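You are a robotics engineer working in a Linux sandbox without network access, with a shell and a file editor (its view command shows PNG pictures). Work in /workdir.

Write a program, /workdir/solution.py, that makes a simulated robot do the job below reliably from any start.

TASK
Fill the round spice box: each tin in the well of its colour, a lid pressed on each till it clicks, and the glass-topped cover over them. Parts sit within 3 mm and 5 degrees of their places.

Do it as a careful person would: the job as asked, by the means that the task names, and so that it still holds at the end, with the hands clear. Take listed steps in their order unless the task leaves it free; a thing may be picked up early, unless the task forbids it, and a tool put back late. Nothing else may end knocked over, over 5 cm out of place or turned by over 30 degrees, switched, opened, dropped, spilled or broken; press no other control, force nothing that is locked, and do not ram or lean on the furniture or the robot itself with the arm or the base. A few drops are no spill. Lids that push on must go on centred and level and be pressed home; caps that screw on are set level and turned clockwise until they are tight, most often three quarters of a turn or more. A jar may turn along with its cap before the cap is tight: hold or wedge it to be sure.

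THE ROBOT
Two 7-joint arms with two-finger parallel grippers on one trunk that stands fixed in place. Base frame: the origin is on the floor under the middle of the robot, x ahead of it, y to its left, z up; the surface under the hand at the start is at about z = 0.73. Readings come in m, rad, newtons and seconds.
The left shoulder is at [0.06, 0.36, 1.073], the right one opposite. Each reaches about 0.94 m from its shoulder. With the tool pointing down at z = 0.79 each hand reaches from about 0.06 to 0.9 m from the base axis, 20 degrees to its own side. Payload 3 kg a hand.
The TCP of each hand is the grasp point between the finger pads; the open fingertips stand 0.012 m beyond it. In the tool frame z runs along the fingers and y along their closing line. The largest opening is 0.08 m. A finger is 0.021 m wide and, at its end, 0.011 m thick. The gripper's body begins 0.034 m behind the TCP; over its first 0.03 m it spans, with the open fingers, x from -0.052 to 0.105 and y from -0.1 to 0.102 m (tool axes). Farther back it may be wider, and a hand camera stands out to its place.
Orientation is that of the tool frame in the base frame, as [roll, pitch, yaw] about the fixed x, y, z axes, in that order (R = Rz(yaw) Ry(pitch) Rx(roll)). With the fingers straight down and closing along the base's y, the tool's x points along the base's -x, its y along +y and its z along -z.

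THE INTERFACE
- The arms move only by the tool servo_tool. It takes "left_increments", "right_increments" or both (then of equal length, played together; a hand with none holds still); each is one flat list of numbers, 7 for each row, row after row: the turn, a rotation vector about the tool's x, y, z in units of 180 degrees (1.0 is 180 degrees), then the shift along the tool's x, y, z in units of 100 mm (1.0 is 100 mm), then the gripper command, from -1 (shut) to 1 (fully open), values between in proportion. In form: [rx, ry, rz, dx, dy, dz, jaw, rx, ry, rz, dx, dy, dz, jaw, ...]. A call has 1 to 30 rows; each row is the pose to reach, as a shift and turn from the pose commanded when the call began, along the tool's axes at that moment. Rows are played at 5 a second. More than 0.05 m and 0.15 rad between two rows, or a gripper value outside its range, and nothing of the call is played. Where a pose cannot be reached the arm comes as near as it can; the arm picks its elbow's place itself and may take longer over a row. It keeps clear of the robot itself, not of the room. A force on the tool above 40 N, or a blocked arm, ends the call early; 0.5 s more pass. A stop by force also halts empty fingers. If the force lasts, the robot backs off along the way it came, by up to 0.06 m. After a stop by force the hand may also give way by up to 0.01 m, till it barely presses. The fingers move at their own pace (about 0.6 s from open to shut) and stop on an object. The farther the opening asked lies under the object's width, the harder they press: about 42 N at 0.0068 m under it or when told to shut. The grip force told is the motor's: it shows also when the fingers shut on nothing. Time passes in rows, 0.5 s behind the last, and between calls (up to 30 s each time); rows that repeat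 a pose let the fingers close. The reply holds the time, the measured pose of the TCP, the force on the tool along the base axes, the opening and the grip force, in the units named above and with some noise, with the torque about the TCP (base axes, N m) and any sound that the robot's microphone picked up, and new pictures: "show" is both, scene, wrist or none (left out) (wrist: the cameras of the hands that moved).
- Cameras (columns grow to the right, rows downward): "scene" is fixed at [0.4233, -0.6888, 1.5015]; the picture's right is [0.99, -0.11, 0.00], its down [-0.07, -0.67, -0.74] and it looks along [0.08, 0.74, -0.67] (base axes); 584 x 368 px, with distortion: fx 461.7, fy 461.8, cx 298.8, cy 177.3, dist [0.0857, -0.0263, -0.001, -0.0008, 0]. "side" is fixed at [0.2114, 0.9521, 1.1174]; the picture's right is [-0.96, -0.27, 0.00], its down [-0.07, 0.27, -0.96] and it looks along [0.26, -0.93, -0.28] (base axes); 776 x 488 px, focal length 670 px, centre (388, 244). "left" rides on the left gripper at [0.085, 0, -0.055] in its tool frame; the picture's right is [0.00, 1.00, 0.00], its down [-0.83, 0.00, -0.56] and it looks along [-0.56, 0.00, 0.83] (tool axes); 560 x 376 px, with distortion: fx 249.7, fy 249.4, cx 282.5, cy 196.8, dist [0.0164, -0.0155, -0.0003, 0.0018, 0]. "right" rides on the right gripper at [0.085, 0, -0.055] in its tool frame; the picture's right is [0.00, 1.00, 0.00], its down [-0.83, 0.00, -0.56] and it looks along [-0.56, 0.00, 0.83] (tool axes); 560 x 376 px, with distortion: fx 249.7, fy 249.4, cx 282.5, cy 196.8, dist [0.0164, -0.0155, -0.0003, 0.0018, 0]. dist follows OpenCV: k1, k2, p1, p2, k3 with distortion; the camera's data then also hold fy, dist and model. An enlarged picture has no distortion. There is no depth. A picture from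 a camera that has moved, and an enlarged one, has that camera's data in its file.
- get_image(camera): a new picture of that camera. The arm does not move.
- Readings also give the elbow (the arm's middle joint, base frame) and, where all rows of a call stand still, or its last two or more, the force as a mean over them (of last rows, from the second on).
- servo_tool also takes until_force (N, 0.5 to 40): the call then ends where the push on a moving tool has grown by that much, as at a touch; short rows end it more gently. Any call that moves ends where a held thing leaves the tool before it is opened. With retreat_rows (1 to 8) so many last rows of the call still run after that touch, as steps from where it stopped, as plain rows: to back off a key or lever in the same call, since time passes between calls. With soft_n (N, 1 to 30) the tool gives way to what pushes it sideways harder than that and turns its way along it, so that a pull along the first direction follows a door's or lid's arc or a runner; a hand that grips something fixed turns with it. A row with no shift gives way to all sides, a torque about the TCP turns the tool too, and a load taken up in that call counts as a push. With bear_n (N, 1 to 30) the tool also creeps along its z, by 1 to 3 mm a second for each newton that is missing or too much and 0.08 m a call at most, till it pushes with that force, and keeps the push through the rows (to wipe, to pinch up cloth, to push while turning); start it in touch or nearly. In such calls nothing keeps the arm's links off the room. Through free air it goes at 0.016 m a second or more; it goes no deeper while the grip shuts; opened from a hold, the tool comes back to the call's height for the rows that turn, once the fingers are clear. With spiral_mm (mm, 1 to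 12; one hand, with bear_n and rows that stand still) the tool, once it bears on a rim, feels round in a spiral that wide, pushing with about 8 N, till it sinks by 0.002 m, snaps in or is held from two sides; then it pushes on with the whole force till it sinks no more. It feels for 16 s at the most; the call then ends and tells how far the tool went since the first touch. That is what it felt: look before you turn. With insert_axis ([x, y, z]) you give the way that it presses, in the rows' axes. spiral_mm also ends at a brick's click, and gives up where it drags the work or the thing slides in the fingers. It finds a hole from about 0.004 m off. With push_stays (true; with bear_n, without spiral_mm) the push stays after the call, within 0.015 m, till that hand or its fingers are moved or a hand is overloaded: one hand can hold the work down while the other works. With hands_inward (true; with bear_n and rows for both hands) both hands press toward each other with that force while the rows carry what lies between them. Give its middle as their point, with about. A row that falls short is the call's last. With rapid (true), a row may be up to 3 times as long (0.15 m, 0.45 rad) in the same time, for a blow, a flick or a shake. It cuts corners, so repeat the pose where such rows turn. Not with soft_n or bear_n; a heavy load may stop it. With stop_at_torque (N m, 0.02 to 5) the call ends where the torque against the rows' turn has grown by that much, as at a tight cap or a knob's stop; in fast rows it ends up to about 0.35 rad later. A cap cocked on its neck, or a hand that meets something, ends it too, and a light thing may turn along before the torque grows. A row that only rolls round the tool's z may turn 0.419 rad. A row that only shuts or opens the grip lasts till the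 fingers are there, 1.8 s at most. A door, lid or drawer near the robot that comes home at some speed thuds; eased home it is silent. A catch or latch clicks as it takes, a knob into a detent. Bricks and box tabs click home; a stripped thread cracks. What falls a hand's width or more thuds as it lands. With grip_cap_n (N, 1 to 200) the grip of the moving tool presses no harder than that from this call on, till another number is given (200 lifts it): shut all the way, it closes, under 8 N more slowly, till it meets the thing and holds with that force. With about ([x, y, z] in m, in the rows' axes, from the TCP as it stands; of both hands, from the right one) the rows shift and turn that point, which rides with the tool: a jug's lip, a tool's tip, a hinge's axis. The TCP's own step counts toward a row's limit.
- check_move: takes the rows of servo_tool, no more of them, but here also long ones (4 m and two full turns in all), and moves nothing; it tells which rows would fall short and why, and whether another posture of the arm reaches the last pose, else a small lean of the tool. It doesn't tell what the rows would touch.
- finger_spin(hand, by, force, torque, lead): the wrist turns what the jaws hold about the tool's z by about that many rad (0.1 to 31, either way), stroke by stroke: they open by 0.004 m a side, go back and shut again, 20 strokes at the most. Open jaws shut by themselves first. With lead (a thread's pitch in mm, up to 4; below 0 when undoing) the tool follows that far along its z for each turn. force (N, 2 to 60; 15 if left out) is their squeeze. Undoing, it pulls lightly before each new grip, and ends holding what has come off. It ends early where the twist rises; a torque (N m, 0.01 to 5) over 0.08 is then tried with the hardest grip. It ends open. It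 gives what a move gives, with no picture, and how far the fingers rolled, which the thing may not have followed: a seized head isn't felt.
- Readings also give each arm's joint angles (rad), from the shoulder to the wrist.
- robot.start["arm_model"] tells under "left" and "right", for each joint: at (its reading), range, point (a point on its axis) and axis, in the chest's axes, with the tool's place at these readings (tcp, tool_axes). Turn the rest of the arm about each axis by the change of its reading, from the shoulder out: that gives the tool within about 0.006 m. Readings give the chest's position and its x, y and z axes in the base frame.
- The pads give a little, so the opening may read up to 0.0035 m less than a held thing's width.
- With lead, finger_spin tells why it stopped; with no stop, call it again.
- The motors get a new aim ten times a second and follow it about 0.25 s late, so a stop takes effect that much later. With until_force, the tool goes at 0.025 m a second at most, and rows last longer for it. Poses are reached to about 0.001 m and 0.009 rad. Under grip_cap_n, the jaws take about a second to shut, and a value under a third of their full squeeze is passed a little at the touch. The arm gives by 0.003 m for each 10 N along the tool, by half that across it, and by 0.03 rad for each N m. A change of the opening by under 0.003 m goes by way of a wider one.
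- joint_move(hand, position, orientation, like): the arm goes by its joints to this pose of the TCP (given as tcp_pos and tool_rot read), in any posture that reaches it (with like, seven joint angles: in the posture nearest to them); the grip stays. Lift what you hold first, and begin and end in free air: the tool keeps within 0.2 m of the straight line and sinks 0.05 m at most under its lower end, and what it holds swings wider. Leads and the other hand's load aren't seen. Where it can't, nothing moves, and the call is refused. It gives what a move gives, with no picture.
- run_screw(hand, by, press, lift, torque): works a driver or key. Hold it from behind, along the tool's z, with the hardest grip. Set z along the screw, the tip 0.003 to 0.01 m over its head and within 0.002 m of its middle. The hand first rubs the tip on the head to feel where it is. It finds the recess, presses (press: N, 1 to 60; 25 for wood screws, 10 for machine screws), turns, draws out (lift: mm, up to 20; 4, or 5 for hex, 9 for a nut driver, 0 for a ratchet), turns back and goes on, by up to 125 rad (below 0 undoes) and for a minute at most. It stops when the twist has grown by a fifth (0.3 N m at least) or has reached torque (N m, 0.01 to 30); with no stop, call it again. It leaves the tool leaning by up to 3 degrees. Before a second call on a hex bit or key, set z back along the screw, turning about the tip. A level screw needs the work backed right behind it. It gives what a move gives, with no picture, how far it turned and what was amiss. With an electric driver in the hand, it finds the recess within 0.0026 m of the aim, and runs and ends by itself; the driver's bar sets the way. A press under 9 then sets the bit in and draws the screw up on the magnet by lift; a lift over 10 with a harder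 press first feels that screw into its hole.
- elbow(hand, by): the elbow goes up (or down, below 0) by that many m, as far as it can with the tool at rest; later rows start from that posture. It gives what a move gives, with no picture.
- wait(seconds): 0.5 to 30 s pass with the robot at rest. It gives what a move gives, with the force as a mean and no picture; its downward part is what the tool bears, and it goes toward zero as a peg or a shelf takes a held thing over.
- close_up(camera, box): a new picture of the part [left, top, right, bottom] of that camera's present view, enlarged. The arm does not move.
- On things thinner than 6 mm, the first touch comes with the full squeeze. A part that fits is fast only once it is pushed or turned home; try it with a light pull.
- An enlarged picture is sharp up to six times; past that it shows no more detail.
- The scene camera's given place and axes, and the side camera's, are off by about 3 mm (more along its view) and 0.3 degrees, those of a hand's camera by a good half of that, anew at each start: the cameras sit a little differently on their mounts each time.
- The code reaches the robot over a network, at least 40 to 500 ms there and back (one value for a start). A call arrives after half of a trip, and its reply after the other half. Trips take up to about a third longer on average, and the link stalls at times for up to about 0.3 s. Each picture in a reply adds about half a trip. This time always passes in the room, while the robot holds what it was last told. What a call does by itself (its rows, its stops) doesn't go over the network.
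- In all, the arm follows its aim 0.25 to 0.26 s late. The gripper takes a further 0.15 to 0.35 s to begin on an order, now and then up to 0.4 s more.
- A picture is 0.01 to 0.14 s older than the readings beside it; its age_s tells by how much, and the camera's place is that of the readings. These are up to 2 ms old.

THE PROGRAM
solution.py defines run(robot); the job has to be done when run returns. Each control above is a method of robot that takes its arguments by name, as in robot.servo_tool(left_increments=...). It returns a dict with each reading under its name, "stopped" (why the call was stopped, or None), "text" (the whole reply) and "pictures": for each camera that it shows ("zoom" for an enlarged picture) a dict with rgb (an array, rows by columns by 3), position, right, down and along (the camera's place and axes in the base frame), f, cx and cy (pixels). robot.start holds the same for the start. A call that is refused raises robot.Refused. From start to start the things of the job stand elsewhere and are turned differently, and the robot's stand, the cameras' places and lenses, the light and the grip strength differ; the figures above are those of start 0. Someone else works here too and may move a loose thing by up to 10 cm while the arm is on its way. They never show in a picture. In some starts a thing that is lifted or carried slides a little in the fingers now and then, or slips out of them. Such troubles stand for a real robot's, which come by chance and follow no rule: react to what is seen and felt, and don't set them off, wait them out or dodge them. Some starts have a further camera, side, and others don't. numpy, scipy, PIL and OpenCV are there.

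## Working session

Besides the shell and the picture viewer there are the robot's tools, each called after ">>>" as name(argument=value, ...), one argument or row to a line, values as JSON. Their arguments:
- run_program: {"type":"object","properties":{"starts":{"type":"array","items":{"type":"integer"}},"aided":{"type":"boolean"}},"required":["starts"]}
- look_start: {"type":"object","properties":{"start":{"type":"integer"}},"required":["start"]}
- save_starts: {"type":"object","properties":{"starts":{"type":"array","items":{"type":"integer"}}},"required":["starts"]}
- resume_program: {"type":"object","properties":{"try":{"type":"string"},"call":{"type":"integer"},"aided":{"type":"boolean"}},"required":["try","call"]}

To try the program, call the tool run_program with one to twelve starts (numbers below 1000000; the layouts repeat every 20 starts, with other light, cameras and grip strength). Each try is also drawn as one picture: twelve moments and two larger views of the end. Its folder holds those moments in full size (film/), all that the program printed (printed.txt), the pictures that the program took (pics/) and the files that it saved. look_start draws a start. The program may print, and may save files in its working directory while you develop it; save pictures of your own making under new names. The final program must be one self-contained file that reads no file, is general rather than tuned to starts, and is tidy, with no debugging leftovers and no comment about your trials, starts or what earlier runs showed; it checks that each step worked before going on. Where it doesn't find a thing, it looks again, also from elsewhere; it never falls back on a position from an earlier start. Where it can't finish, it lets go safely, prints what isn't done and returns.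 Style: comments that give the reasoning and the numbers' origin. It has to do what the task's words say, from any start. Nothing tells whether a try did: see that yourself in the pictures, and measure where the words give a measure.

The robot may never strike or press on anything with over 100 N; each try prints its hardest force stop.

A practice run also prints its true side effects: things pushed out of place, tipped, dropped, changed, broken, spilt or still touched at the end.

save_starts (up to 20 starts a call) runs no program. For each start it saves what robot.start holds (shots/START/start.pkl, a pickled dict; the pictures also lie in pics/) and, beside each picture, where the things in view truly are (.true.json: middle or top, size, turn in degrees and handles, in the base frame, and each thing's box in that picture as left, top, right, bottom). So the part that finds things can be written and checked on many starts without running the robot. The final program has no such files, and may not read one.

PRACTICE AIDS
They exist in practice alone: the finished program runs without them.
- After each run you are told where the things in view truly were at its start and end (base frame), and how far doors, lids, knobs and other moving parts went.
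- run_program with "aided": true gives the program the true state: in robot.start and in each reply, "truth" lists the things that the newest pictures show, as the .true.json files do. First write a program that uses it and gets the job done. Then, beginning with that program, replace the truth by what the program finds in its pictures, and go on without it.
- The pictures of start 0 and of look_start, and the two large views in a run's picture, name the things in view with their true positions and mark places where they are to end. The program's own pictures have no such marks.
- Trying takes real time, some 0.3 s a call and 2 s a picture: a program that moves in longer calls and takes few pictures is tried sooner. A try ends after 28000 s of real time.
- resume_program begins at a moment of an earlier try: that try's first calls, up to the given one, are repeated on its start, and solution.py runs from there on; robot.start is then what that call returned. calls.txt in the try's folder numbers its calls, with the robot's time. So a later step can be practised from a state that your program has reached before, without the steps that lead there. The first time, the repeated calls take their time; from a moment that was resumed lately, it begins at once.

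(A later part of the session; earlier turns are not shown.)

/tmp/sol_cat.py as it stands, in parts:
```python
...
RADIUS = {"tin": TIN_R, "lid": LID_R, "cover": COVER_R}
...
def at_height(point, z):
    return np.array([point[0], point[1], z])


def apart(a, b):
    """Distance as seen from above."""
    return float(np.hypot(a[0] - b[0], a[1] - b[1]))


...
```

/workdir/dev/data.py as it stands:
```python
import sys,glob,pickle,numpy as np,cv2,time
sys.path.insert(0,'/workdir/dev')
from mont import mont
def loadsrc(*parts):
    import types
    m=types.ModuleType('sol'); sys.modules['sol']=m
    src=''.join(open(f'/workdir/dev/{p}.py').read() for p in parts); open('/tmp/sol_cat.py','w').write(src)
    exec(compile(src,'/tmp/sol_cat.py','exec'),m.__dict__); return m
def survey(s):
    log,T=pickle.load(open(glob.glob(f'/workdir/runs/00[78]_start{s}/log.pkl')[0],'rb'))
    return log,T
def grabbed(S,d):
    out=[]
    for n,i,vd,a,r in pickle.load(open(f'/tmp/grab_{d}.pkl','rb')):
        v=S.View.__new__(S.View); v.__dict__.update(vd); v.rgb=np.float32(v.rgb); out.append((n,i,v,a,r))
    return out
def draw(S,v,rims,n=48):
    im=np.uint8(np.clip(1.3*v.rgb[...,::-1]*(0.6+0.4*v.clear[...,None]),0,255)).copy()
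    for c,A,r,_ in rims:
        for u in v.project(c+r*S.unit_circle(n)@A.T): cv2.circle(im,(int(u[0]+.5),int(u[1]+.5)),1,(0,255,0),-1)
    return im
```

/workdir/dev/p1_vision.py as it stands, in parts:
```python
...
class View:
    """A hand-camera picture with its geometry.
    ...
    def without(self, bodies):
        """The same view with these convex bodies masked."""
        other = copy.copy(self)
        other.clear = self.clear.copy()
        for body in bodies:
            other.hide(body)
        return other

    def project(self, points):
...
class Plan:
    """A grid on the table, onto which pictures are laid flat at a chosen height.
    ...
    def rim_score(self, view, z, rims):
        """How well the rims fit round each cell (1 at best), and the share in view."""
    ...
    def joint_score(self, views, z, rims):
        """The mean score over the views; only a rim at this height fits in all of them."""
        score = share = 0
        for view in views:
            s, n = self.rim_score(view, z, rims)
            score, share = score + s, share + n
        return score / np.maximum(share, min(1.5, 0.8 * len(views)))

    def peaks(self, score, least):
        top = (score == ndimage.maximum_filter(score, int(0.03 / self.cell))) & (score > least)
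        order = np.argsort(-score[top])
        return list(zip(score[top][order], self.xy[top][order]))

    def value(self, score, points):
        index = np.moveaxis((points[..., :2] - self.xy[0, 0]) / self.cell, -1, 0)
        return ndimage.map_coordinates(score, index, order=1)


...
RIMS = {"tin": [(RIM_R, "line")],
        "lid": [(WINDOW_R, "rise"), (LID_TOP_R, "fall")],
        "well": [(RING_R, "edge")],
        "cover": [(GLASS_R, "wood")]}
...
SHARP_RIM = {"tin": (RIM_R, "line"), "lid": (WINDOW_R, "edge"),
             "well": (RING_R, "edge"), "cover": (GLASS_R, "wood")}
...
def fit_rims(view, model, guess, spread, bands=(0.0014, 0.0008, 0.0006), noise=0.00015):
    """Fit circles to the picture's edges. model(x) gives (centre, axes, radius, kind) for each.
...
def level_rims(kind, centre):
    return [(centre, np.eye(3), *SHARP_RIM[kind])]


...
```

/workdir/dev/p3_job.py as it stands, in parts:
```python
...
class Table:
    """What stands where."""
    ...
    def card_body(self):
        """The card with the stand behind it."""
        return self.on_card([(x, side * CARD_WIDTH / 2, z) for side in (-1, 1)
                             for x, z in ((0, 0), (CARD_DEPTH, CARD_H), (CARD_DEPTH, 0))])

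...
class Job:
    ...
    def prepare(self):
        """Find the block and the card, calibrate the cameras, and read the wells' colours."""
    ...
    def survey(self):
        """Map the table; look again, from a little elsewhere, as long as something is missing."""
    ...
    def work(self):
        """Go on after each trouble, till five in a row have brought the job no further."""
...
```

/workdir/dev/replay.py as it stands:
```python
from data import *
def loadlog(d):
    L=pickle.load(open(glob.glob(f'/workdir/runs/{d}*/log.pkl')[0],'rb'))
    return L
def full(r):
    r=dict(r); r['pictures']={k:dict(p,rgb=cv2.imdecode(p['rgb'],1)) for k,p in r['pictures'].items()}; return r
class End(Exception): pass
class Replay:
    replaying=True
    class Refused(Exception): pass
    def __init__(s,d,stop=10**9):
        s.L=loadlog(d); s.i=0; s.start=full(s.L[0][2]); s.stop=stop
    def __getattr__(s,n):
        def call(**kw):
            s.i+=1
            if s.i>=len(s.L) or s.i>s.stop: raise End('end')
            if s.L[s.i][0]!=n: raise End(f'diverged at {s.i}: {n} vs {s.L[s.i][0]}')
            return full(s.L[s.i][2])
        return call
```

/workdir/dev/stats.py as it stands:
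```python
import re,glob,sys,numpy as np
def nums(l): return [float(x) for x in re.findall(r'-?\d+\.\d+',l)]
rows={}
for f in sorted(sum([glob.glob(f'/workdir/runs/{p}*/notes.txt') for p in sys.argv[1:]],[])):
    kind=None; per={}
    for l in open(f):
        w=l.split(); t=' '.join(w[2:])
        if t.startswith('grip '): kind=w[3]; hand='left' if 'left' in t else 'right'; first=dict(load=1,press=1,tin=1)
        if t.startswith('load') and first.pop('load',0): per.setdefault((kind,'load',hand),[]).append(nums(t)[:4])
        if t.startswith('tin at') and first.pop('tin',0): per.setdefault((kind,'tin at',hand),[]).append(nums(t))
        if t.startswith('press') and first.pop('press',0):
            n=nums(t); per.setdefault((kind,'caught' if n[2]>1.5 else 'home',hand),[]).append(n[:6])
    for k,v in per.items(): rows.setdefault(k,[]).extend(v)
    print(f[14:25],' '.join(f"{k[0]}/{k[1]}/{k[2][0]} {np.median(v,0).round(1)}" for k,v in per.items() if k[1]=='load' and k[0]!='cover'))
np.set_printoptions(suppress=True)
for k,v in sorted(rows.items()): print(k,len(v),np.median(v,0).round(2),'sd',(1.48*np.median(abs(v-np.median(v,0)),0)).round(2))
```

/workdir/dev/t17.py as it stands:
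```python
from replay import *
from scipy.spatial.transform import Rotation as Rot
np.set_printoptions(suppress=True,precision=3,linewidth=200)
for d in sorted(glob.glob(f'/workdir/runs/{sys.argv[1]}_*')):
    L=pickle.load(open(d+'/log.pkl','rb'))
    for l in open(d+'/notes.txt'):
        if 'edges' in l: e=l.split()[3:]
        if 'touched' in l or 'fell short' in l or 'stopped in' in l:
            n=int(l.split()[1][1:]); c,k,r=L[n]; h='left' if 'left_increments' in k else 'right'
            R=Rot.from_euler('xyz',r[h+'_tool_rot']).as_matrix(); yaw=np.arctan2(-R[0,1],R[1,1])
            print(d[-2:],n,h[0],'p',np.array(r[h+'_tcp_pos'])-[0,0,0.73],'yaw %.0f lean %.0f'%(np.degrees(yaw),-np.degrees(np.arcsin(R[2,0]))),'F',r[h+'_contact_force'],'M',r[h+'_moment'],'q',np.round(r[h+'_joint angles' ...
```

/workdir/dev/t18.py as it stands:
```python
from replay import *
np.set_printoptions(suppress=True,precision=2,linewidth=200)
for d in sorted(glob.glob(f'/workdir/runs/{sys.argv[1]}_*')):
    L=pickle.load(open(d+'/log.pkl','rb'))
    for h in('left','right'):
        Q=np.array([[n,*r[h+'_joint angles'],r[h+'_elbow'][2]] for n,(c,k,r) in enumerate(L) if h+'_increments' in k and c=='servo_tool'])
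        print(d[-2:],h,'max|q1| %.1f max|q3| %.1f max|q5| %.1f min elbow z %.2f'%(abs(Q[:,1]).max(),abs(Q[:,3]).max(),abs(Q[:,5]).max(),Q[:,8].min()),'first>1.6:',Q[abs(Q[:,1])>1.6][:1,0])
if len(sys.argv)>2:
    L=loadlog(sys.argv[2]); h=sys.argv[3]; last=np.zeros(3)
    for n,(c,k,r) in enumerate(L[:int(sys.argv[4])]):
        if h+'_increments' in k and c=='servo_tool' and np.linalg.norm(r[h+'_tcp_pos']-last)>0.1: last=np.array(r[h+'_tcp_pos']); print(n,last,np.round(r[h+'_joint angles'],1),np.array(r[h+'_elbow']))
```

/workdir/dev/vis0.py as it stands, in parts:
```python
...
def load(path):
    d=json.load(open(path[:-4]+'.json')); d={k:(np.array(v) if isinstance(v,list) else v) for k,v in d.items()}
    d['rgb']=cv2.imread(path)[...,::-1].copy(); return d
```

```bash
cd /workdir/runs; for d in 018_*; do echo == $d; grep -E "TROUBLE|HEARD|unwound|stand down|stood| card |edges|left at None" $d/notes.txt; done; cd ../dev; python3 t17.py 018; python3 t18.py 018; python3 stats.py 018
```

```text
== 018_start83
18 #12 card 0.92 [640.50 -4.00 -26.18]
86 #46 card 0.83 [641.00 -5.50 -26.18]
86 #46 edges 204.00 352.00 -354.00
447 #235 unwound left [-0.46 -0.61 -0.03 2.77 -0.02 0.99 -0.47]
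== 018_start85
20 #12 card 0.96 [733.50 2.00 17.45]
92 #46 card 0.93 [734.00 -1.00 17.45]
92 #46 edges 211.00 348.00 -359.00
221 #98 TROUBLE a tin is no longer where it was seen
254 #120 card 0.91 [733.00 -1.00 17.45]
254 #120 edges 211.00 347.00 -358.00
288 #123 TROUBLE a tin is no longer where it was seen
317 #141 unwound left [-0.47 -0.61 -0.02 2.77 -0.02 0.99 -0.47]
325 #147 card 0.94 [735.00 -2.50 17.45]
325 #147 edges 209.00 349.00 -357.00
359 #150 TROUBLE a tin is no longer where it was seen
394 #173 card 0.90 [734.00 -1.00 17.45]
394 #173 edges 211.00 347.00 -358.00
428 #176 TROUBLE a tin is no longer where it was seen
442 #183 unwound left [-0.47 -0.61 -0.02 2.77 -0.01 0.99 -0.48]
470 #201 card 0.91 [734.50 -1.00 17.45]
470 #201 edges 210.00 348.00 -358.00
513 #208 stand down [784.50 277.19] -85.00
521 #211   stood True [0.24 -0.44 -0.20]
541 #222 unwound right [-0.47 -0.61 -0.02 2.77 -0.02 0.99 -0.48]
816 #367 stand down [697.00 -125.24] 0.00
830 #370   stood True [0.40 0.01 -0.10]
== 018_start88
19 #12 card 0.95 [795.00 -80.50 0.00]
89 #46 card 0.86 [792.50 -76.00 -17.45]
89 #46 edges 203.00 322.00 -381.00
== 018_start92
18 #12 card 0.98 [795.00 15.50 -8.73]
85 #46 card 0.91 [794.00 15.50 0.00]
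85 #46 edges 201.00 379.00 -326.00
211 #102 TROUBLE the tin slipped out of the left hand
241 #125 card 0.91 [793.00 15.50 0.00]
241 #125 edges 202.00 379.00 -326.00
283 #132 stand down [843.00 309.86] -65.00
291 #135   stood True [0.38 -0.64 -0.10]
336 #161 TROUBLE the tin slipped out of the left hand
365 #184 card 0.89 [795.00 14.00 0.00]
365 #184 edges 200.00 381.00 -325.00
515 #255 TROUBLE the fingers didn't close on a lid
544 #278 card 0.86 [795.50 12.50 0.00]
544 #278 edges 200.00 381.00 -323.00
== 018_start95
20 #12 card 0.99 [681.00 41.00 0.00]
95 #46 card 0.83 [683.00 41.00 0.00]
95 #46 edges 214.00 356.00 -350.00
160 #68 card 0.84 [681.50 41.00 0.00]
160 #68 edges 215.00 356.00 -351.00
225 #90 card 0.83 [683.00 39.50 0.00]
225 #90 edges 214.00 358.00 -349.00
733 #332 left at None
733 #332 TROUBLE a cover that was let go isn't seen in its place
770 #354 card 0.92 [680.50 39.50 0.00]
770 #354 edges 214.00 356.00 -347.00
== 018_start99
19 #12 card 0.93 [700.50 -131.50 0.00]
92 #46 card 0.90 [702.50 -121.00 -8.73]
92 #46 edges 193.00 367.00 -340.00
193 #86 TROUBLE the tin slipped out of the left hand
226 #109 card 0.92 [701.50 -122.50 0.00]
226 #109 edges 193.00 368.00 -339.00
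83 left max|q1| 1.3 max|q3| 0.7 max|q5| 0.6 min elbow z 1.25 first>1.6: []
83 right max|q1| 0.9 max|q3| 0.4 max|q5| 0.5 min elbow z 1.20 first>1.6: []
85 left max|q1| 1.0 max|q3| 0.8 max|q5| 0.8 min elbow z 1.16 first>1.6: []
85 right max|q1| 1.0 max|q3| 0.8 max|q5| 0.6 min elbow z 1.09 first>1.6: []
88 left max|q1| 0.8 max|q3| 0.5 max|q5| 0.4 min elbow z 1.13 first>1.6: []
88 right max|q1| 0.6 max|q3| 0.4 max|q5| 0.3 min elbow z 1.07 first>1.6: []
92 left max|q1| 1.1 max|q3| 0.7 max|q5| 0.5 min elbow z 1.07 first>1.6: []
92 right max|q1| 1.0 max|q3| 0.6 max|q5| 0.4 min elbow z 1.06 first>1.6: []
95 left max|q1| 1.1 max|q3| 0.6 max|q5| 0.5 min elbow z 1.19 first>1.6: []
95 right max|q1| 1.0 max|q3| 0.6 max|q5| 0.4 min elbow z 1.18 first>1.6: []
99 left max|q1| 1.0 max|q3| 0.7 max|q5| 0.5 min elbow z 1.20 first>1.6: []
99 right max|q1| 0.5 max|q3| 0.7 max|q5| 0.4 min elbow z 1.21 first>1.6: []
018_start83 tin/load/l [-0.7 -0.2 -0.2 -0.1] tin/load/r [ 1.1  0.1 -0.2 -0.5] lid/load/l [-0.4 -0.2 -1.  -0. ] lid/load/r [ 1.3 -0.  -0.8  0. ]
018_start85 tin/load/l [-0.9 -0.2 -0.5 -0.2] lid/load/l [ 0.2 -0.2 -0.6  0.1] lid/load/r [ 1.  -0.  -0.7  0.1]
018_start88 tin/load/l [-1.1  0.1  0.1 -0.4] lid/load/l [-0.5  0.1 -0.8 -0.2] lid/load/r [ 0.6 -0.4 -0.8  0. ]
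018_start92 tin/load/l [ 0.2  0.3 -0.2 -0.3] lid/load/l [ 0.9  0.3 -0.7  0.1] lid/load/r [-0.2  0.1 -0.7  0.1]
018_start95 tin/load/l [-0.4 -0.3 -0.  -0.1] lid/load/l [ 0.3 -0.4 -0.5 -0. ] lid/load/r [ 1.  -0.1 -0.4  0. ]
018_start99 tin/load/l [ 1.  -0.2 -0.4 -0.1] lid/load/l [ 1.1 -0.2 -0.9  0.1] lid/load/r [ 0.2 -0.1 -0.6  0. ]
('cover', 'home', 'right') 6 [ 0.32 -0.34  0.3  -0.3   0.2  -2.7 ] sd [0.55 0.61 0.38 0.22 0.3  1.55]
('cover', 'load', 'right') 6 [ 0.51  0.   -1.08 -0.12] sd [0.55 0.33 0.26 0.01]
('lid', 'caught', 'right') 1 [ 1.    0.89  7.64 -0.8  -1.    1.1 ] sd [0. 0. 0. 0. 0. 0.]
('lid', 'home', 'left') 15 [ 0.26 -0.5   0.26  0.   -0.2   1.  ] sd [0.38 0.65 0.31 0.59 1.18 0.44]
('lid', 'home', 'right') 26 [ 0.03 -0.11  0.04 -0.05  0.05  0.65] sd [0.15 0.84 0.24 0.59 0.52 0.59]
('lid', 'load', 'left') 15 [ 0.28 -0.22 -0.81  0.01] sd [0.93 0.24 0.36 0.1 ]
('lid', 'load', 'right') 27 [ 0.66 -0.05 -0.7   0.08] sd [0.71 0.13 0.22 0.09]
('lid', 'tin at', 'left') 15 [-0.43  0.14] sd [0.46 0.87]
('lid', 'tin at', 'right') 27 [0.32 0.72] sd [1.3  0.74]
('tin', 'caught', 'right') 2 [ 0.22 -0.46 15.19 -0.95 -0.65 -0.7 ] sd [0.24 0.21 0.1  0.37 1.11 0.3 ]
('tin', 'home', 'left') 40 [-0.04 -0.16  0.3  -0.1   0.    0.75] sd [0.26 0.34 0.3  0.44 0.67 0.74]
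('tin', 'load', 'left') 40 [-0.38 -0.16 -0.16 -0.15] sd [0.92 0.17 0.36 0.2 ]
('tin', 'load', 'right') 2 [ 1.08  0.1  -0.2  -0.48] sd [0.45 0.04 0.11 0.07]
```

```bash
cd /workdir/runs; echo 85; awk '$1>=195 && $1<=560' 018_start85/notes.txt | grep -vE "miss|block [0-9]|card|edges|cover 1|lid 7" | cut -c1-150; echo 92; awk '$1>=490 && $1<=560' 018_start92/notes.txt | cut -c1-200; echo 95; grep -E " tin 7| tin [0-9] \[" 018_start95/notes.txt; tail -22 018_start95/notes.txt | cut -c1-220
```

```text
85
195 #85 gripped [0.10 -0.20 -4.61] 44.70
200 #88 load [0.42 -0.08 -0.85] 0.08 1.00
200 #88 block fits 0.91 0.47
200 #88 block [-0.14 0.58 -0.10]
211 #92   press True False [0.01 -0.14 0.53] [-1.00 -0.10 0.30]
214 #95 left at [0.08 0.58]
214 #96 grip tin red [0.811 0.254] left [-85.00 25.78] 10.12 0
221 #98 TROUBLE a tin is no longer where it was seen
254 #120 tin 4 [0.79, 0.78, 0.76, 0.61]
254 #121 grip tin red [0.811 0.254] left [-85.00 25.78] 9.99 0
288 #123 TROUBLE a tin is no longer where it was seen
317 #141 unwound left [-0.47 -0.61 -0.02 2.77 -0.02 0.99 -0.47]
325 #147 tin 4 [0.82, 0.81, 0.74, 0.6]
325 #148 grip tin red [0.812 0.254] left [-90.00 20.05] 7.75 0
359 #150 TROUBLE a tin is no longer where it was seen
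394 #173 tin 4 [0.81, 0.75, 0.68, 0.61, 0.45]
394 #174 grip tin red [0.812 0.254] left [-85.00 25.78] 9.99 0
428 #176 TROUBLE a tin is no longer where it was seen
442 #183 unwound left [-0.47 -0.61 -0.02 2.77 -0.01 0.99 -0.48]
470 #201 tin 4 [0.86, 0.76, 0.73, 0.62]
470 #202 grip tin red [0.811 0.254] left [-85.00 25.78] 10.12 0
505 #204 seen [-2.06 9.99]
505 #204 shade red [-0.52 0.04 0.23]
511 #207 gripped [-0.52 0.56 -1.65] 44.30
513 #208 stand down [784.50 277.19] -85.00
521 #211   stood True [0.24 -0.44 -0.20]
524 #214 grip tin red [0.785 0.277] left [-75.00 0.00] 10.08 0
527 #216 seen [0.65 -10.51]
527 #216 shade red [0.09 0.04 0.19]
534 #219 gripped [0.05 0.42 -4.51] 44.90
541 #222 unwound right [-0.47 -0.61 -0.02 2.77 -0.02 0.99 -0.48]
545 #224 load [-1.45 -0.10 3.74] -0.27 1.00
545 #224 block fits 0.81 0.46
545 #224 block [-0.54 0.46 1.81]
559 #228   press True False [-0.06 -0.36 -0.35] [-0.10 0.40 1.50]
92
494 #242 load [0.65 0.35 -0.69] 0.08 0.97
494 #242 tin at [-0.12 -0.85]
496 #244   miss [0.22 -0.61] 
498 #245   miss [0.12 0.09] 
502 #246   press True True [0.48 0.43 0.26] [-0.50 0.80 1.20]
504 #249 left at [0.09 -0.05]
504 #250 grip lid None [0.738 0.159] left [25.00 -2.86] 7.54 0
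509 #252 seen [-0.48 0.41]
515 #255 gripped [0.32 0.05 4.18] 0.00
515 #255 TROUBLE the fingers didn't close on a lid
544 #278 card 0.86 [795.50 12.50 0.00]
544 #278 edges 200.00 381.00 -323.00
544 #278 block 0.75 [573.50 62.00 567.57] turn [3.06 5.10 5.36 5.45 4.69 4.75] tins [0.80 0.72 0.81 0.74 0.69 0.71 0.57] lids [0.98 0.31 0.25 0.23 0.20 0.35 0.20]
544 #278 cover 1 [0.91]
544 #278 lid 6 [0.97, 0.97, 0.96, 0.94, 0.93, 0.9]
544 #278 tin 0 []
544 #279 grip lid None [0.734 0.230] left [0.000 0.000] 32.93 0
95
95 #46 tin 7 [0.9, 0.81, 0.75, 0.74, 0.73, 0.72]
160 #68 tin 7 [0.86, 0.77, 0.76, 0.73, 0.71, 0.71]
225 #90 tin 7 [0.89, 0.77, 0.74, 0.73, 0.71, 0.7, 0.47]
770 #354 tin 0 []
690 #309 tin at [1.06 0.83]
693 #311   miss [1.12 0.07] 
695 #312   miss [-0.18 -0.75] 
699 #313   press True True [-0.45 -0.07 -0.17] [0.00 -0.40 0.10]
702 #316 left at [0.10 -0.37]
702 #317 grip cover None [0.455 -0.172] right [0.000 0.000] 50.00 0
708 #319 seen [0.50 1.04]
715 #322 gripped [0.47 0.06 24.12] 27.00
720 #325 load [0.94 0.33 -0.87] -0.13 0.87
720 #325 block fits 0.97 0.83
720 #325 block [0.69 0.48 3.80]
724 #327   miss [-0.37 -0.78] 
726 #328   miss [0.43 0.22] 
730 #329   press True False [-0.03 -0.56 0.21] [-0.30 0.20 -3.60]
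733 #332 left at None
733 #332 TROUBLE a cover that was let go isn't seen in its place
770 #354 card 0.92 [680.50 39.50 0.00]
770 #354 edges 214.00 356.00 -347.00
770 #354 block 0.76 [467.50 72.50 556.14] turn [4.15 4.49 4.49 4.54 4.18 4.38] tins [0.65 0.76 0.69 0.69 0.73 0.78 0.76] lids [0.72 0.86 0.66 0.67 0.76 0.78 0.77]
770 #354 cover 0 []
770 #354 lid 0 []
770 #354 tin 0 []
```

```bash
cd /workdir/runs; grep -E "grip tin (yellow|white)" -A18 018_start83/notes.txt | cut -c1-150; for d in 018*; do grep -B8 -A10 -E "press .* \[[-0-9.]+ [-0-9.]+ 7.64" $d/notes.txt; done; grep -h "left at" 018*/notes.txt | cut -d' ' -f5- | tr -d '[]' | awk '{if($1!="None"){n++; a+=$1*$1; b+=$2*$2; m=sqrt($1*$1+$2*$2); if(m>M)M=m}} END{print n, sqrt(a/n), sqrt(b/n), M}'
```

```text
176 #81 grip tin yellow [0.319 0.291] right [0.000 0.000] 12.65 0
181 #83 seen [1.12 -1.37]
181 #83 shade yellow [-0.04 -0.02 0.17]
187 #86 gripped [0.09 -0.09 -6.68] 44.60
192 #89 load [1.39 0.12 -0.28] -0.52 0.98
192 #89 block fits 0.92 0.49
192 #89 block [1.16 0.28 3.06]
195 #91   miss [0.30 -0.02] 
197 #92   miss [-0.54 -0.06] 
199 #93   press True False [0.38 -0.61 15.12] [-0.70 -1.40 -0.90]
199 #94 load [1.20 -0.09 -0.73] 0.08 1.00
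201 #95   press True False [0.25 -0.20 15.56] [-0.10 -0.20 -0.20]
201 #96 load [1.20 0.01 -0.68] -0.01 1.00
204 #99 load [0.97 0.06 -0.49] -0.18 0.98
204 #99 block fits 0.85 0.49
204 #99 block [-0.02 -0.12 0.45]
207 #101   miss [-0.26 0.24] 
208 #102   miss [0.14 0.04] 
211 #103   press True False [0.66 -0.54 14.61] [-0.90 -0.30 -0.80]
--
312 #159 grip tin white [0.310 0.201] right [0.000 0.000] 19.18 0
317 #161 seen [0.17 -1.41]
317 #161 shade white [-0.07 0.11 0.29]
323 #164 gripped [-0.24 -0.71 -5.58] 44.30
326 #167 load [0.78 0.07 -0.13] -0.43 1.00
326 #167 block fits 0.86 0.34
326 #167 block [0.95 0.15 2.08]
329 #169   miss [0.15 0.08] 
331 #170   miss [0.82 -0.15] 
334 #171   press True False [0.05 -0.32 15.26] [-1.20 0.10 -0.50]
334 #172 load [0.97 -0.00 -0.62] 0.15 1.00
335 #173   press True False [-0.00 -0.22 15.21] [-0.70 -0.50 0.70]
335 #174 load [1.00 0.00 -0.57] 0.01 1.00
338 #177 load [0.88 0.03 -0.47] -0.10 1.00
338 #177 block fits 0.88 0.34
338 #177 block [-0.05 -0.25 0.05]
341 #179   miss [-0.31 -0.34] 
343 #180   miss [0.42 -0.30] 
348 #181   press True False [-0.83 -0.90 -0.12] [0.80 0.10 1.40]
474 #251 left at [0.34 -0.20]
474 #252 grip lid None [0.575 -0.142] right [0.000 0.000] 14.00 0
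478 #254 seen [1.20 0.11]
485 #257 gripped [-0.40 -0.29 3.32] 49.60
489 #260 load [1.28 0.01 -0.78] -0.09 0.99
489 #260 tin at [-0.66 1.24]
492 #262   miss [0.49 0.01] 
494 #263   miss [0.39 -0.39] 
496 #264   press True False [1.00 0.89 7.64] [-0.80 -1.00 1.10]
496 #265 load [1.12 -0.01 -0.79] -0.01 0.97
498 #266   press True False [1.08 0.58 6.36] [-1.00 -0.20 0.10]
498 #267 load [0.64 0.01 -1.17] 0.20 0.89
501 #270 load [1.22 -0.04 -0.76] 0.04 0.81
501 #270 tin at [-0.47 1.25]
504 #272   miss [-0.07 -0.12] 
506 #273   miss [0.16 0.07] 
509 #274   press True True [0.17 -0.88 0.14] [-0.20 0.00 0.60]
512 #277 left at [-0.11 -0.62]
512 #278 grip lid None [0.685 -0.283] right [80.00 0.00] 10.23 0
89 0.374316 0.505844 1.17427
```

```bash
cd /workdir/dev; cat mont.py; cat > t23.py <<'E'
from replay import *
np.set_printoptions(suppress=True,precision=2,linewidth=200)
S=loadsrc('p0_head','p1_vision','p2_motion','p3_job','p9_dev')
def mounts(d):
    M={}
    J=S.Job(Replay(d,30))
    try: J.prepare()
    except End as e: print(e)
    return {a.name:a.mount for a in J.arms},J
def view(d,n,M,L,w=0.08):
    c,k,r=L[n]; p=full(r)['pictures']; p=p.get('zoom') or p[k['camera']]
    return S.View(p,M[k['camera']],w)
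if __name__=='__main__':
    ims=[]
    M,J=mounts('018_start85'); L=loadlog('018_start85')
    for n in (98,204):
        v=view('',n,M,L,0.058); ims.append(draw(S,v,S.level_rims('tin',np.array([0.811,0.253,0.774])),24))
    M,J=mounts('018_start95'); L=loadlog('018_start95')
    v=view('',332,M,L,0.035); ims.append(draw(S,v,S.level_rims('cover',np.array([0.467,0.072,0.73+0.068])),48))
    plan=S.Plan((0.36,-0.03),(0.57,0.18),0.001); sc=plan.joint_score([v],0.798,S.RIMS['cover']); print(plan.peaks(sc,0.1)[:2], S.fit_rims(v,lambda x:S.level_rims('cover',S.at_height(x,0.798)),[0.467,0.072],[0.002,0.002]))
    J.table.card=np.array([0.683,0.041,0]); plan=S.Plan((0.72,0.25),(0.84,0.37),0.0015); t=np.array([0.782,0.311,0.774])
    for n in range(26,91):
        if L[n][0]=='get_image':
            v=view('',n,M,L).without([J.table.card_body()]); s,sh=plan.rim_score(v,0.774,S.RIMS['tin'])
            if plan.value(sh,t[None])[0]>0.05:
                u=v.project(t).astype(int); print(n,v.at,u,plan.value(s,t[None]),plan.value(sh,t[None]))
                if n<47:
                    im=np.pad(draw(S,v,[]),((40,40),(40,40),(0,0)))[u[1]:u[1]+80,u[0]:u[0]+80]; ims.append(cv2.resize(im,None,fx=5,fy=5,interpolation=cv2.INTER_CUBIC))
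    ims=[cv2.resize(i,(480,360)) for i in ims][:9]; ims+= [ims[0]*0]*(9-len(ims))
    cv2.imwrite('m0.png',np.vstack([np.hstack(ims[i:i+3]) for i in (0,3,6)]))
E
python3 t23.py
```

```text
import cv2, numpy as np, sys
def mont(files, out, cols, scale=1.0, labels=None):
    ims=[cv2.imread(f) if isinstance(f,str) else f for f in files]
    ims=[cv2.resize(i,None,fx=scale,fy=scale,interpolation=cv2.INTER_AREA if scale<1 else cv2.INTER_CUBIC) for i in ims]
    h=max(i.shape[0] for i in ims); w=max(i.shape[1] for i in ims)
    rows=(len(ims)+cols-1)//cols
    M=np.zeros((rows*h,cols*w,3),np.uint8)
    for k,i in enumerate(ims):
        r,c=divmod(k,cols); M[r*h:r*h+i.shape[0],c*w:c*w+i.shape[1]]=i
        if labels: cv2.putText(M,str(labels[k]),(c*w+4,r*h+16),0,0.55,(0,255,255),1,cv2.LINE_AA)
    cv2.imwrite(out,M)
[(np.float32(0.95937234), array([0.47, 0.07])), (np.float32(0.17553441), array([0.51, 0.05]))] (array([0.47, 0.07]), np.float64(0.36666666666666664), np.float64(0.8333333333333334))
27 [0.59 0.31 1.11] [281 250] [0.38] [1.]
29 [0.54 0.39 1.11] [230 279] [0.34] [1.]
35 [0.33 0.31 1.11] [281 378] [0.06] [0.23]
42 [ 0.5  -0.03  1.11] [489 302] [-0.01] [0.47]
48 [0.62 0.32 1.11] [241 225] [0.55] [1.]
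50 [0.57 0.39 1.11] [179 237] [0.4] [0.94]
53 [0.52 0.11 1.11] [340 316] [0.18] [1.]
57 [0.36 0.31 1.11] [197 352] [0.28] [1.]
70 [0.57 0.33 1.11] [268 262] [0.34] [1.]
72 [0.53 0.42 1.11] [217 290] [0.38] [1.]
86 [ 0.48 -0.    1.11] [477 309] [0.03] [0.21]
```

View /workdir/dev/m0.png

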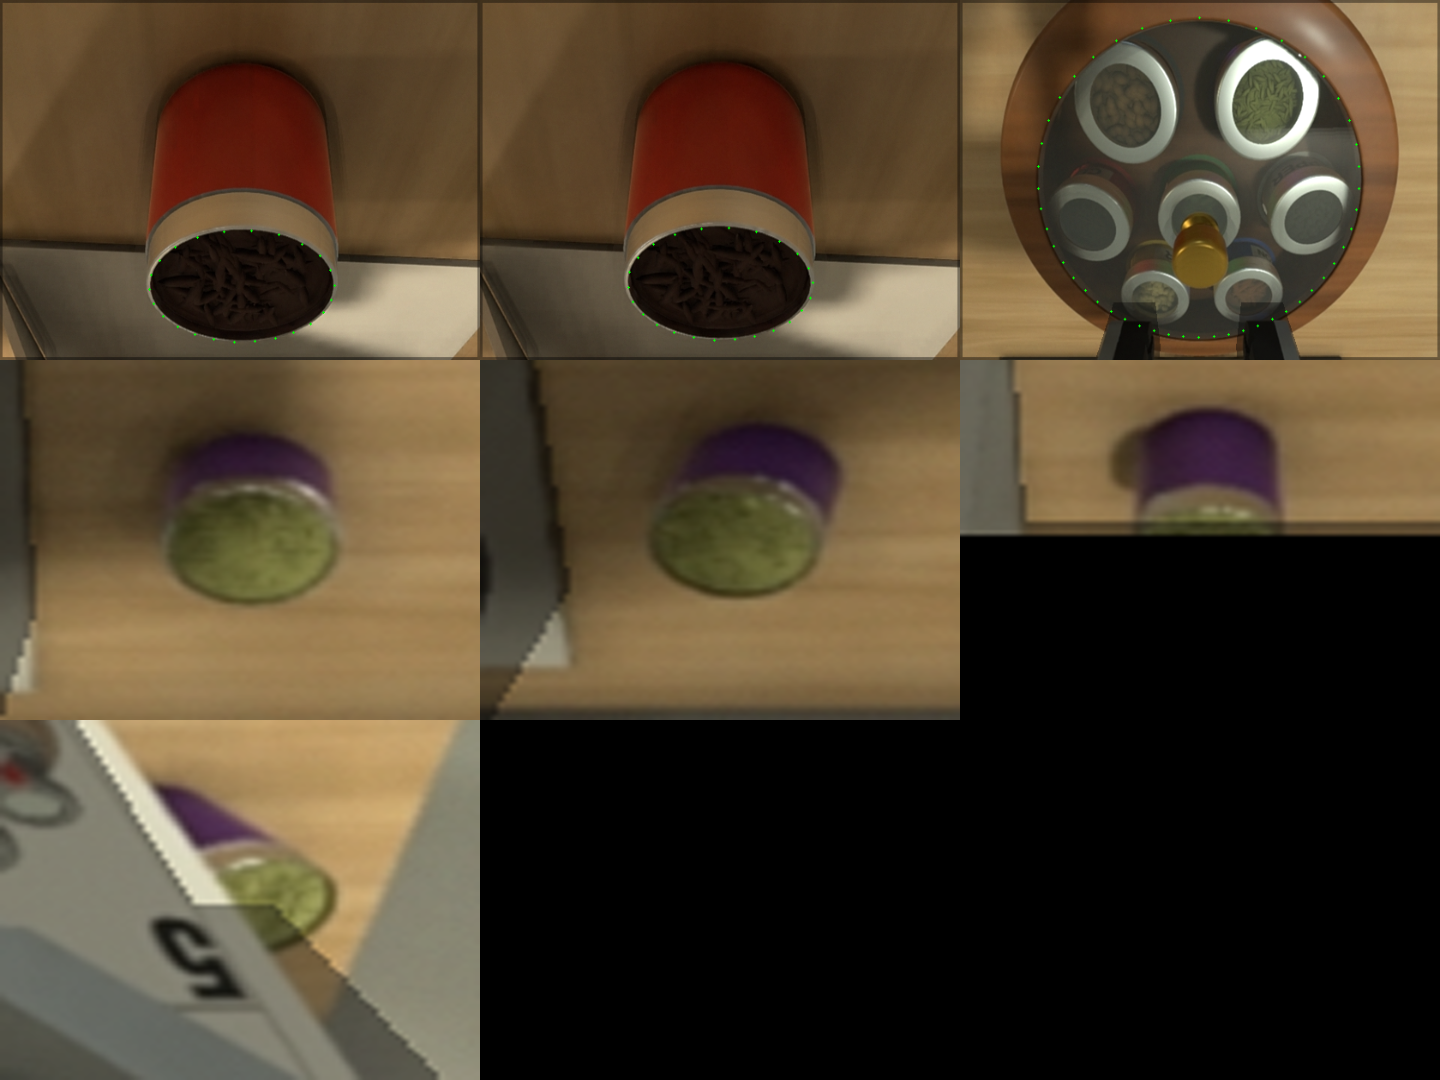

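```bash
cd /workdir/dev; cat > t24.py <<'E'
from replay import *
import copy
S=loadsrc('p0_head','p1_vision','p2_motion','p3_job','p9_dev')
mp=S.Table.map_parts; out=[]
def pack(v): d=dict(v.__dict__); d['rgb']=np.uint8(d['rgb']); return d
def spy(t,plan,views,held):
    r=mp(t,plan,views,held)
    out.append((R.i,[pack(v) for v in views],t.z,t.card.copy(),t.block.copy(),[(w.tin,w.lid) for w in t.wells],[(p.kind,p.top.copy()) for p in t.parts])); return r
S.Table.map_parts=spy
for d in sys.argv[1:]:
    R=Replay(d,290); J=S.Job(R); out=[]
    try: J.work()
    except End as e: print(d,e)
    pickle.dump(out,open(f'/tmp/surv_{d}.pkl','wb')); print(d,len(out))
E
python3 t24.py 018_start83 018_start85 018_start88 > /tmp/a.txt & python3 t24.py 018_start92 018_start95 018_start99 > /tmp/b.txt; wait; cat /tmp/a.txt /tmp/b.txt
cat > t25.py <<'E'
from replay import *
np.set_printoptions(suppress=True,precision=2,linewidth=200)
S=loadsrc('p0_head','p1_vision','p2_motion','p3_job','p9_dev')
def unpack(d): v=S.View.__new__(S.View); v.__dict__.update(d); v.rgb=np.float32(v.rgb); return v
for f in sorted(glob.glob('/tmp/surv_*.pkl')):
    D=pickle.load(open(f,'rb'))
    for i,V,z,card,block,wells,parts in D[:4]:
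        if all(w[0] for w in wells): continue
        V=[unpack(v) for v in V]; plan=S.Plan(card[:2]-(0.55,0.48),card[:2]+(0.2,0.48),0.0015)
        tins=[p for k,p in parts if k=='tin']
        if '95' in f and len(tins)<7: tins.append(np.array([0.782,0.311,0]))
        other=[(block,S.BLOCK_R)]+[(p,S.RADIUS[k]) for k,p in parts if k!='tin']; row=[]
        a=plan.joint_score(V,z+S.TIN_H,[(S.RIM_R,'line')]); b=plan.joint_score(V,z+S.TIN_H,[(0.0222,'edge')])
        for sc in (a,b,(a+b)/2):
            T=[];F=[0]
            for v,xy in plan.peaks(sc,0.1):
                if min(S.apart(xy,t) for t in tins)<0.004: T.append(v)
                elif all(S.apart(xy,p)>r+0.017 for p,r in other+[(t,0.023) for t in tins]): F.append(v)
            row.append(f'{len(T)}/{len(tins)} min {min(T):.2f} med {np.median(T):.2f} false {max(F):.2f}')
        print(f[-6:-4],i,' | '.join(row))
E
python3 t25.py
```

```text
018_start83 end
018_start83 1
018_start85 end
018_start85 5
018_start88 1
018_start92 end
018_start92 4
Not seen: tin
Not seen: tin
018_start95 end
018_start95 3
018_start99 end
018_start99 2
83 46 7/7 min 0.66 med 0.78 false 0.35 | 7/7 min 0.67 med 0.74 false 0.38 | 7/7 min 0.67 med 0.75 false 0.32
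85 46 7/7 min 0.61 med 0.75 false 0.31 | 7/7 min 0.65 med 0.74 false 0.42 | 7/7 min 0.63 med 0.73 false 0.33
85 120 4/4 min 0.62 med 0.77 false 0.30 | 4/4 min 0.68 med 0.81 false 0.33 | 4/4 min 0.65 med 0.76 false 0.27
85 147 4/4 min 0.60 med 0.78 false 0.29 | 4/4 min 0.68 med 0.76 false 0.40 | 4/4 min 0.62 med 0.75 false 0.28
85 173 4/4 min 0.62 med 0.72 false 0.31 | 4/4 min 0.70 med 0.78 false 0.38 | 4/4 min 0.63 med 0.76 false 0.27
88 46 7/7 min 0.62 med 0.79 false 0.41 | 7/7 min 0.62 med 0.74 false 0.40 | 7/7 min 0.61 med 0.75 false 0.35
92 46 7/7 min 0.61 med 0.76 false 0.48 | 7/7 min 0.67 med 0.74 false 0.49 | 7/7 min 0.69 med 0.73 false 0.44
92 125 4/4 min 0.60 med 0.71 false 0.39 | 4/4 min 0.68 med 0.79 false 0.42 | 4/4 min 0.65 med 0.72 false 0.37
92 184 3/3 min 0.63 med 0.77 false 0.35 | 3/3 min 0.70 med 0.73 false 0.41 | 3/3 min 0.65 med 0.73 false 0.33
95 46 6/7 min 0.71 med 0.76 false 0.30 | 7/7 min 0.63 med 0.75 false 0.39 | 7/7 min 0.48 med 0.72 false 0.31
95 68 7/7 min 0.40 med 0.74 false 0.33 | 7/7 min 0.63 med 0.73 false 0.40 | 7/7 min 0.50 med 0.71 false 0.32
95 90 7/7 min 0.49 med 0.73 false 0.30 | 6/7 min 0.70 med 0.77 false 0.37 | 6/7 min 0.67 med 0.73 false 0.32
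99 46 7/7 min 0.54 med 0.71 false 0.35 | 7/7 min 0.65 med 0.74 false 0.52 | 7/7 min 0.59 med 0.73 false 0.39
99 109 5/5 min 0.58 med 0.68 false 0.42 | 5/5 min 0.68 med 0.75 false 0.47 | 5/5 min 0.62 med 0.68 false 0.40
```

```bash
cd /workdir/dev; cat > t26.py <<'E'
from replay import *
np.set_printoptions(suppress=True,precision=2,linewidth=200)
S=loadsrc('p0_head','p1_vision','p2_motion','p3_job','p9_dev')
M=pickle.load(open('mounts.pkl','rb')); C=pickle.load(open('cards.pkl','rb'))
def unpack(d): v=S.View.__new__(S.View); v.__dict__.update(d); v.rgb=np.float32(v.rgb); return v
def ev(name,V,card,tins,other):
    plan=S.Plan(card[:2]-(0.55,0.48),card[:2]+(0.2,0.48),0.0015); row=[]; z=0.73+S.TIN_H
    a,b,c,d=(plan.joint_score(V,z,[r]) for r in [(S.RIM_R,'line'),(0.0222,'edge'),(0.021,'edge'),(0.023,'edge')])
    for sc in (a,b,(a+b)/2,(a+c+d)/3):
        T=[];F=[0];E=[]
        for v,xy in plan.peaks(sc,0.1):
            e=min(S.apart(xy,t) for t in tins)
            if e<0.008: T.append(v); E.append(e)
            elif all(S.apart(xy,p)>r+0.017 for p,r in other+[(t,0.023) for t in tins]): F.append(v)
        row.append(f'{len(T)} min {min(T):.2f} false {max(F):.2f} e {max(E)*1000:.0f}')
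    print(name,' | '.join(row),flush=True)
if sys.argv[1]=='a':
  for i,V,z,card,block,wells,parts in pickle.load(open('/tmp/surv_018_start95.pkl','rb')):
    ev(95,[unpack(v) for v in V],card,[p for k,p in parts if k=='tin'][:6]+[np.array([0.782,0.311,0])],[(block,S.BLOCK_R)]+[(p,S.RADIUS[k]) for k,p in parts if k!='tin'])
for s in (range(21,30) if sys.argv[1]=='a' else range(30,41)):
    log,T=survey(s); V=[]; t=S.Table(); t.card=C[s]
    for l in log:
        if l[0]=='calib': continue
        p=l[4]
        if p['rgb'].ndim!=3: p=dict(p,rgb=cv2.imdecode(p['rgb'],1))
        V.append(S.View(p,M[(s,l[1])][0],0.08).without([t.card_body()]))
    ev(s,V,C[s],[x['centre'] for x in T if x['name'].endswith('tin')],[(x['centre'],0.0255 if 'lid' in x['name'] else 0.106) for x in T if not x['name'].endswith('tin')])
E
python3 t26.py a > /tmp/a.txt 2>&1 & python3 t26.py b > /tmp/b.txt 2>&1; wait; cat /tmp/a.txt /tmp/b.txt
```

```text
95 7 min 0.42 false 0.30 e 4 | 7 min 0.62 false 0.37 e 5 | 7 min 0.51 false 0.31 e 2 | 7 min 0.52 false 0.31 e 2
95 7 min 0.44 false 0.32 e 2 | 7 min 0.63 false 0.40 e 5 | 7 min 0.53 false 0.31 e 2 | 7 min 0.55 false 0.32 e 2
95 7 min 0.45 false 0.33 e 4 | 7 min 0.69 false 0.38 e 3 | 7 min 0.57 false 0.31 e 2 | 7 min 0.59 false 0.31 e 2
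21 7 min 0.55 false 0.39 e 2 | 7 min 0.46 false 0.34 e 3 | 7 min 0.47 false 0.28 e 2 | 7 min 0.46 false 0.26 e 2
22 7 min 0.74 false 0.33 e 2 | 7 min 0.56 false 0.38 e 3 | 7 min 0.59 false 0.30 e 2 | 7 min 0.59 false 0.31 e 2
23 7 min 0.74 false 0.33 e 1 | 7 min 0.69 false 0.39 e 2 | 7 min 0.74 false 0.30 e 1 | 7 min 0.72 false 0.30 e 1
24 7 min 0.54 false 0.30 e 2 | 7 min 0.53 false 0.37 e 4 | 7 min 0.51 false 0.29 e 3 | 7 min 0.49 false 0.30 e 3
25 7 min 0.67 false 0.37 e 3 | 7 min 0.68 false 0.41 e 4 | 7 min 0.66 false 0.39 e 3 | 7 min 0.66 false 0.37 e 3
26 7 min 0.58 false 0.31 e 2 | 7 min 0.50 false 0.38 e 4 | 7 min 0.47 false 0.28 e 3 | 7 min 0.46 false 0.29 e 3
27 7 min 0.54 false 0.34 e 2 | 7 min 0.47 false 0.33 e 3 | 7 min 0.47 false 0.28 e 2 | 7 min 0.45 false 0.25 e 2
28 7 min 0.49 false 0.30 e 2 | 7 min 0.41 false 0.32 e 8 | 7 min 0.39 false 0.26 e 2 | 7 min 0.38 false 0.25 e 2
29 7 min 0.62 false 0.31 e 2 | 7 min 0.52 false 0.37 e 3 | 7 min 0.50 false 0.31 e 1 | 7 min 0.49 false 0.31 e 1
30 7 min 0.48 false 0.35 e 1 | 7 min 0.54 false 0.37 e 2 | 7 min 0.53 false 0.32 e 2 | 7 min 0.53 false 0.31 e 1
31 7 min 0.45 false 0.34 e 2 | 7 min 0.53 false 0.42 e 3 | 7 min 0.50 false 0.30 e 2 | 7 min 0.52 false 0.32 e 3
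32 7 min 0.55 false 0.37 e 2 | 7 min 0.52 false 0.40 e 3 | 7 min 0.51 false 0.34 e 3 | 7 min 0.50 false 0.34 e 2
33 7 min 0.63 false 0.38 e 3 | 7 min 0.59 false 0.41 e 4 | 7 min 0.59 false 0.33 e 3 | 7 min 0.57 false 0.32 e 3
34 7 min 0.45 false 0.31 e 3 | 7 min 0.52 false 0.34 e 4 | 7 min 0.49 false 0.27 e 3 | 7 min 0.51 false 0.27 e 3
35 7 min 0.33 false 0.32 e 3 | 7 min 0.51 false 0.38 e 3 | 7 min 0.38 false 0.30 e 6 | 7 min 0.41 false 0.30 e 2
36 7 min 0.51 false 0.39 e 3 | 7 min 0.52 false 0.40 e 3 | 7 min 0.50 false 0.39 e 2 | 7 min 0.47 false 0.38 e 2
37 7 min 0.69 false 0.35 e 1 | 7 min 0.66 false 0.40 e 2 | 7 min 0.70 false 0.32 e 1 | 7 min 0.69 false 0.31 e 1
38 7 min 0.69 false 0.32 e 3 | 7 min 0.60 false 0.42 e 4 | 7 min 0.62 false 0.33 e 3 | 7 min 0.62 false 0.32 e 3
39 7 min 0.63 false 0.36 e 1 | 7 min 0.66 false 0.41 e 3 | 7 min 0.63 false 0.33 e 2 | 7 min 0.65 false 0.33 e 1
40 7 min 0.66 false 0.32 e 2 | 7 min 0.58 false 0.41 e 3 | 7 min 0.57 false 0.30 e 2 | 7 min 0.57 false 0.30 e 1
```

```bash
cd /workdir/dev; cat > t27.py <<'E'
from replay import *
import inspect
np.set_printoptions(suppress=True,precision=2,linewidth=200)
S=loadsrc('p0_head','p1_vision','p2_motion','p3_job','p9_dev')
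m=S.measure; out=[]
def pack(v): d=dict(v.__dict__); d['rgb']=np.uint8(d['rgb']); return d
def spy(view,kind,near,reach):
    r=m(view,kind,near,reach); out.append((R.i,inspect.stack()[1].function,pack(view),kind,near.copy(),reach,r)); return r
S.measure=spy
for d in sys.argv[1:]:
    R=Replay(d); J=S.Job(R); out=[]
    try: J.work()
    except End as e: print(d,e)
    pickle.dump(out,open(f'/tmp/meas_{d}.pkl','wb')); print(d,len(out))
E
python3 t27.py 018_start83 018_start85 018_start88 > /tmp/a.txt & python3 t27.py 018_start92 018_start95 018_start99 > /tmp/b.txt; wait; cat /tmp/a.txt /tmp/b.txt
cat > t28.py <<'E'
from replay import *
np.set_printoptions(suppress=True,precision=2,linewidth=200)
S=loadsrc('p0_head','p1_vision','p2_motion','p3_job','p9_dev')
def unpack(d): v=S.View.__new__(S.View); v.__dict__.update(d); v.rgb=np.float32(v.rgb); return v
rows={}
for f in sorted(glob.glob('/tmp/meas_*.pkl')):
    for i,fn,v,kind,near,reach,r in pickle.load(open(f,'rb')):
        v=unpack(v); border=reach+S.RIMS[kind][-1][0]+0.005; plan=S.Plan(near[:2]-border,near[:2]+border,0.001)
        score=plan.joint_score([v],near[2],S.RIMS[kind]); score[np.linalg.norm(plan.xy-near[:2],axis=2)>reach]=0
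        pk=plan.peaks(score,0.0)[0]
        xy,fits,seen=S.fit_rims(v,lambda x:S.level_rims(kind,S.at_height(x,near[2])),pk[1],[0.002,0.002])
        R0,k=S.SHARP_RIM[kind]
        x2,f2,_=S.fit_rims(v,lambda x:[(S.at_height(x,near[2]),np.eye(3),x[2],k)],[*pk[1],R0],[0.002,0.002,0.005*R0])
        rows.setdefault((fn,kind),[]).append((pk[0],fits,seen,f2,(x2[2]-R0)*1000,S.apart(xy,x2)*1000))
for k,v in rows.items():
    v=np.array(v); print(k,len(v),'med',np.median(v,0))
    for c,n in enumerate(('score','fits','seen','fits2')): print('    ',n,np.sort(v[:,c])[:8])
E
python3 t28.py
```

```text
018_start83 38
018_start85 43
018_start88 37
018_start92 41
Not seen: tin
Not seen: tin
018_start95 37
018_start99 38
('pick', 'tin') 51 med [ 0.81  1.    1.    1.   -0.02  0.  ]
     score [0.34 0.34 0.34 0.35 0.42 0.49 0.68 0.69]
     fits [0.61 0.68 0.71 0.75 1.   1.   1.   1.  ]
     seen [0.38 0.39 0.39 0.39 0.43 0.46 0.65 0.68]
     fits2 [0.61 0.64 0.69 0.71 1.   1.   1.   1.  ]
('put', 'tin') 42 med [0.83 1.   1.   1.   0.04 0.  ]
     score [0.73 0.76 0.76 0.78 0.78 0.78 0.79 0.79]
     fits [0.99 1.   1.   1.   1.   1.   1.   1.  ]
     seen [1. 1. 1. 1. 1. 1. 1. 1.]
     fits2 [0.99 1.   1.   1.   1.   1.   1.   1.  ]
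('pick', 'lid') 44 med [0.98 1.   1.   1.   0.   0.  ]
     score [0.94 0.97 0.97 0.97 0.97 0.98 0.98 0.98]
     fits [0.93 0.93 0.97 0.97 0.97 0.97 0.99 1.  ]
     seen [1. 1. 1. 1. 1. 1. 1. 1.]
     fits2 [0.93 0.93 0.97 0.97 0.97 1.   1.   1.  ]
('measure_seat', 'tin') 43 med [0.69 1.   0.67 1.   0.04 0.06]
     score [0.58 0.6  0.6  0.6  0.61 0.61 0.62 0.62]
     fits [0.98 1.   1.   1.   1.   1.   1.   1.  ]
     seen [0.6  0.6  0.61 0.62 0.62 0.62 0.62 0.62]
     fits2 [1. 1. 1. 1. 1. 1. 1. 1.]
('put', 'lid') 42 med [0.97 1.   1.   1.   0.05 0.01]
     score [0.91 0.93 0.93 0.94 0.94 0.94 0.94 0.95]
     fits [0.94 0.97 0.99 1.   1.   1.   1.   1.  ]
     seen [1. 1. 1. 1. 1. 1. 1. 1.]
     fits2 [0.94 0.97 0.97 0.99 1.   1.   1.   1.  ]
('pick', 'cover') 6 med [0.96 0.99 1.   1.   0.04 0.03]
     score [0.95 0.95 0.96 0.96 0.97 0.97]
     fits [0.9  0.93 0.99 0.99 1.   1.  ]
     seen [1. 1. 1. 1. 1. 1.]
     fits2 [0.97 0.99 1.   1.   1.   1.  ]
('put', 'cover') 6 med [0.98 0.55 0.86 1.   0.38 0.45]
     score [0.98 0.98 0.98 0.98 0.98 0.98]
     fits [0.45 0.53 0.53 0.56 0.57 0.98]
     seen [0.85 0.86 0.86 0.86 0.86 0.86]
     fits2 [0.98 0.98 1.   1.   1.   1.  ]
```

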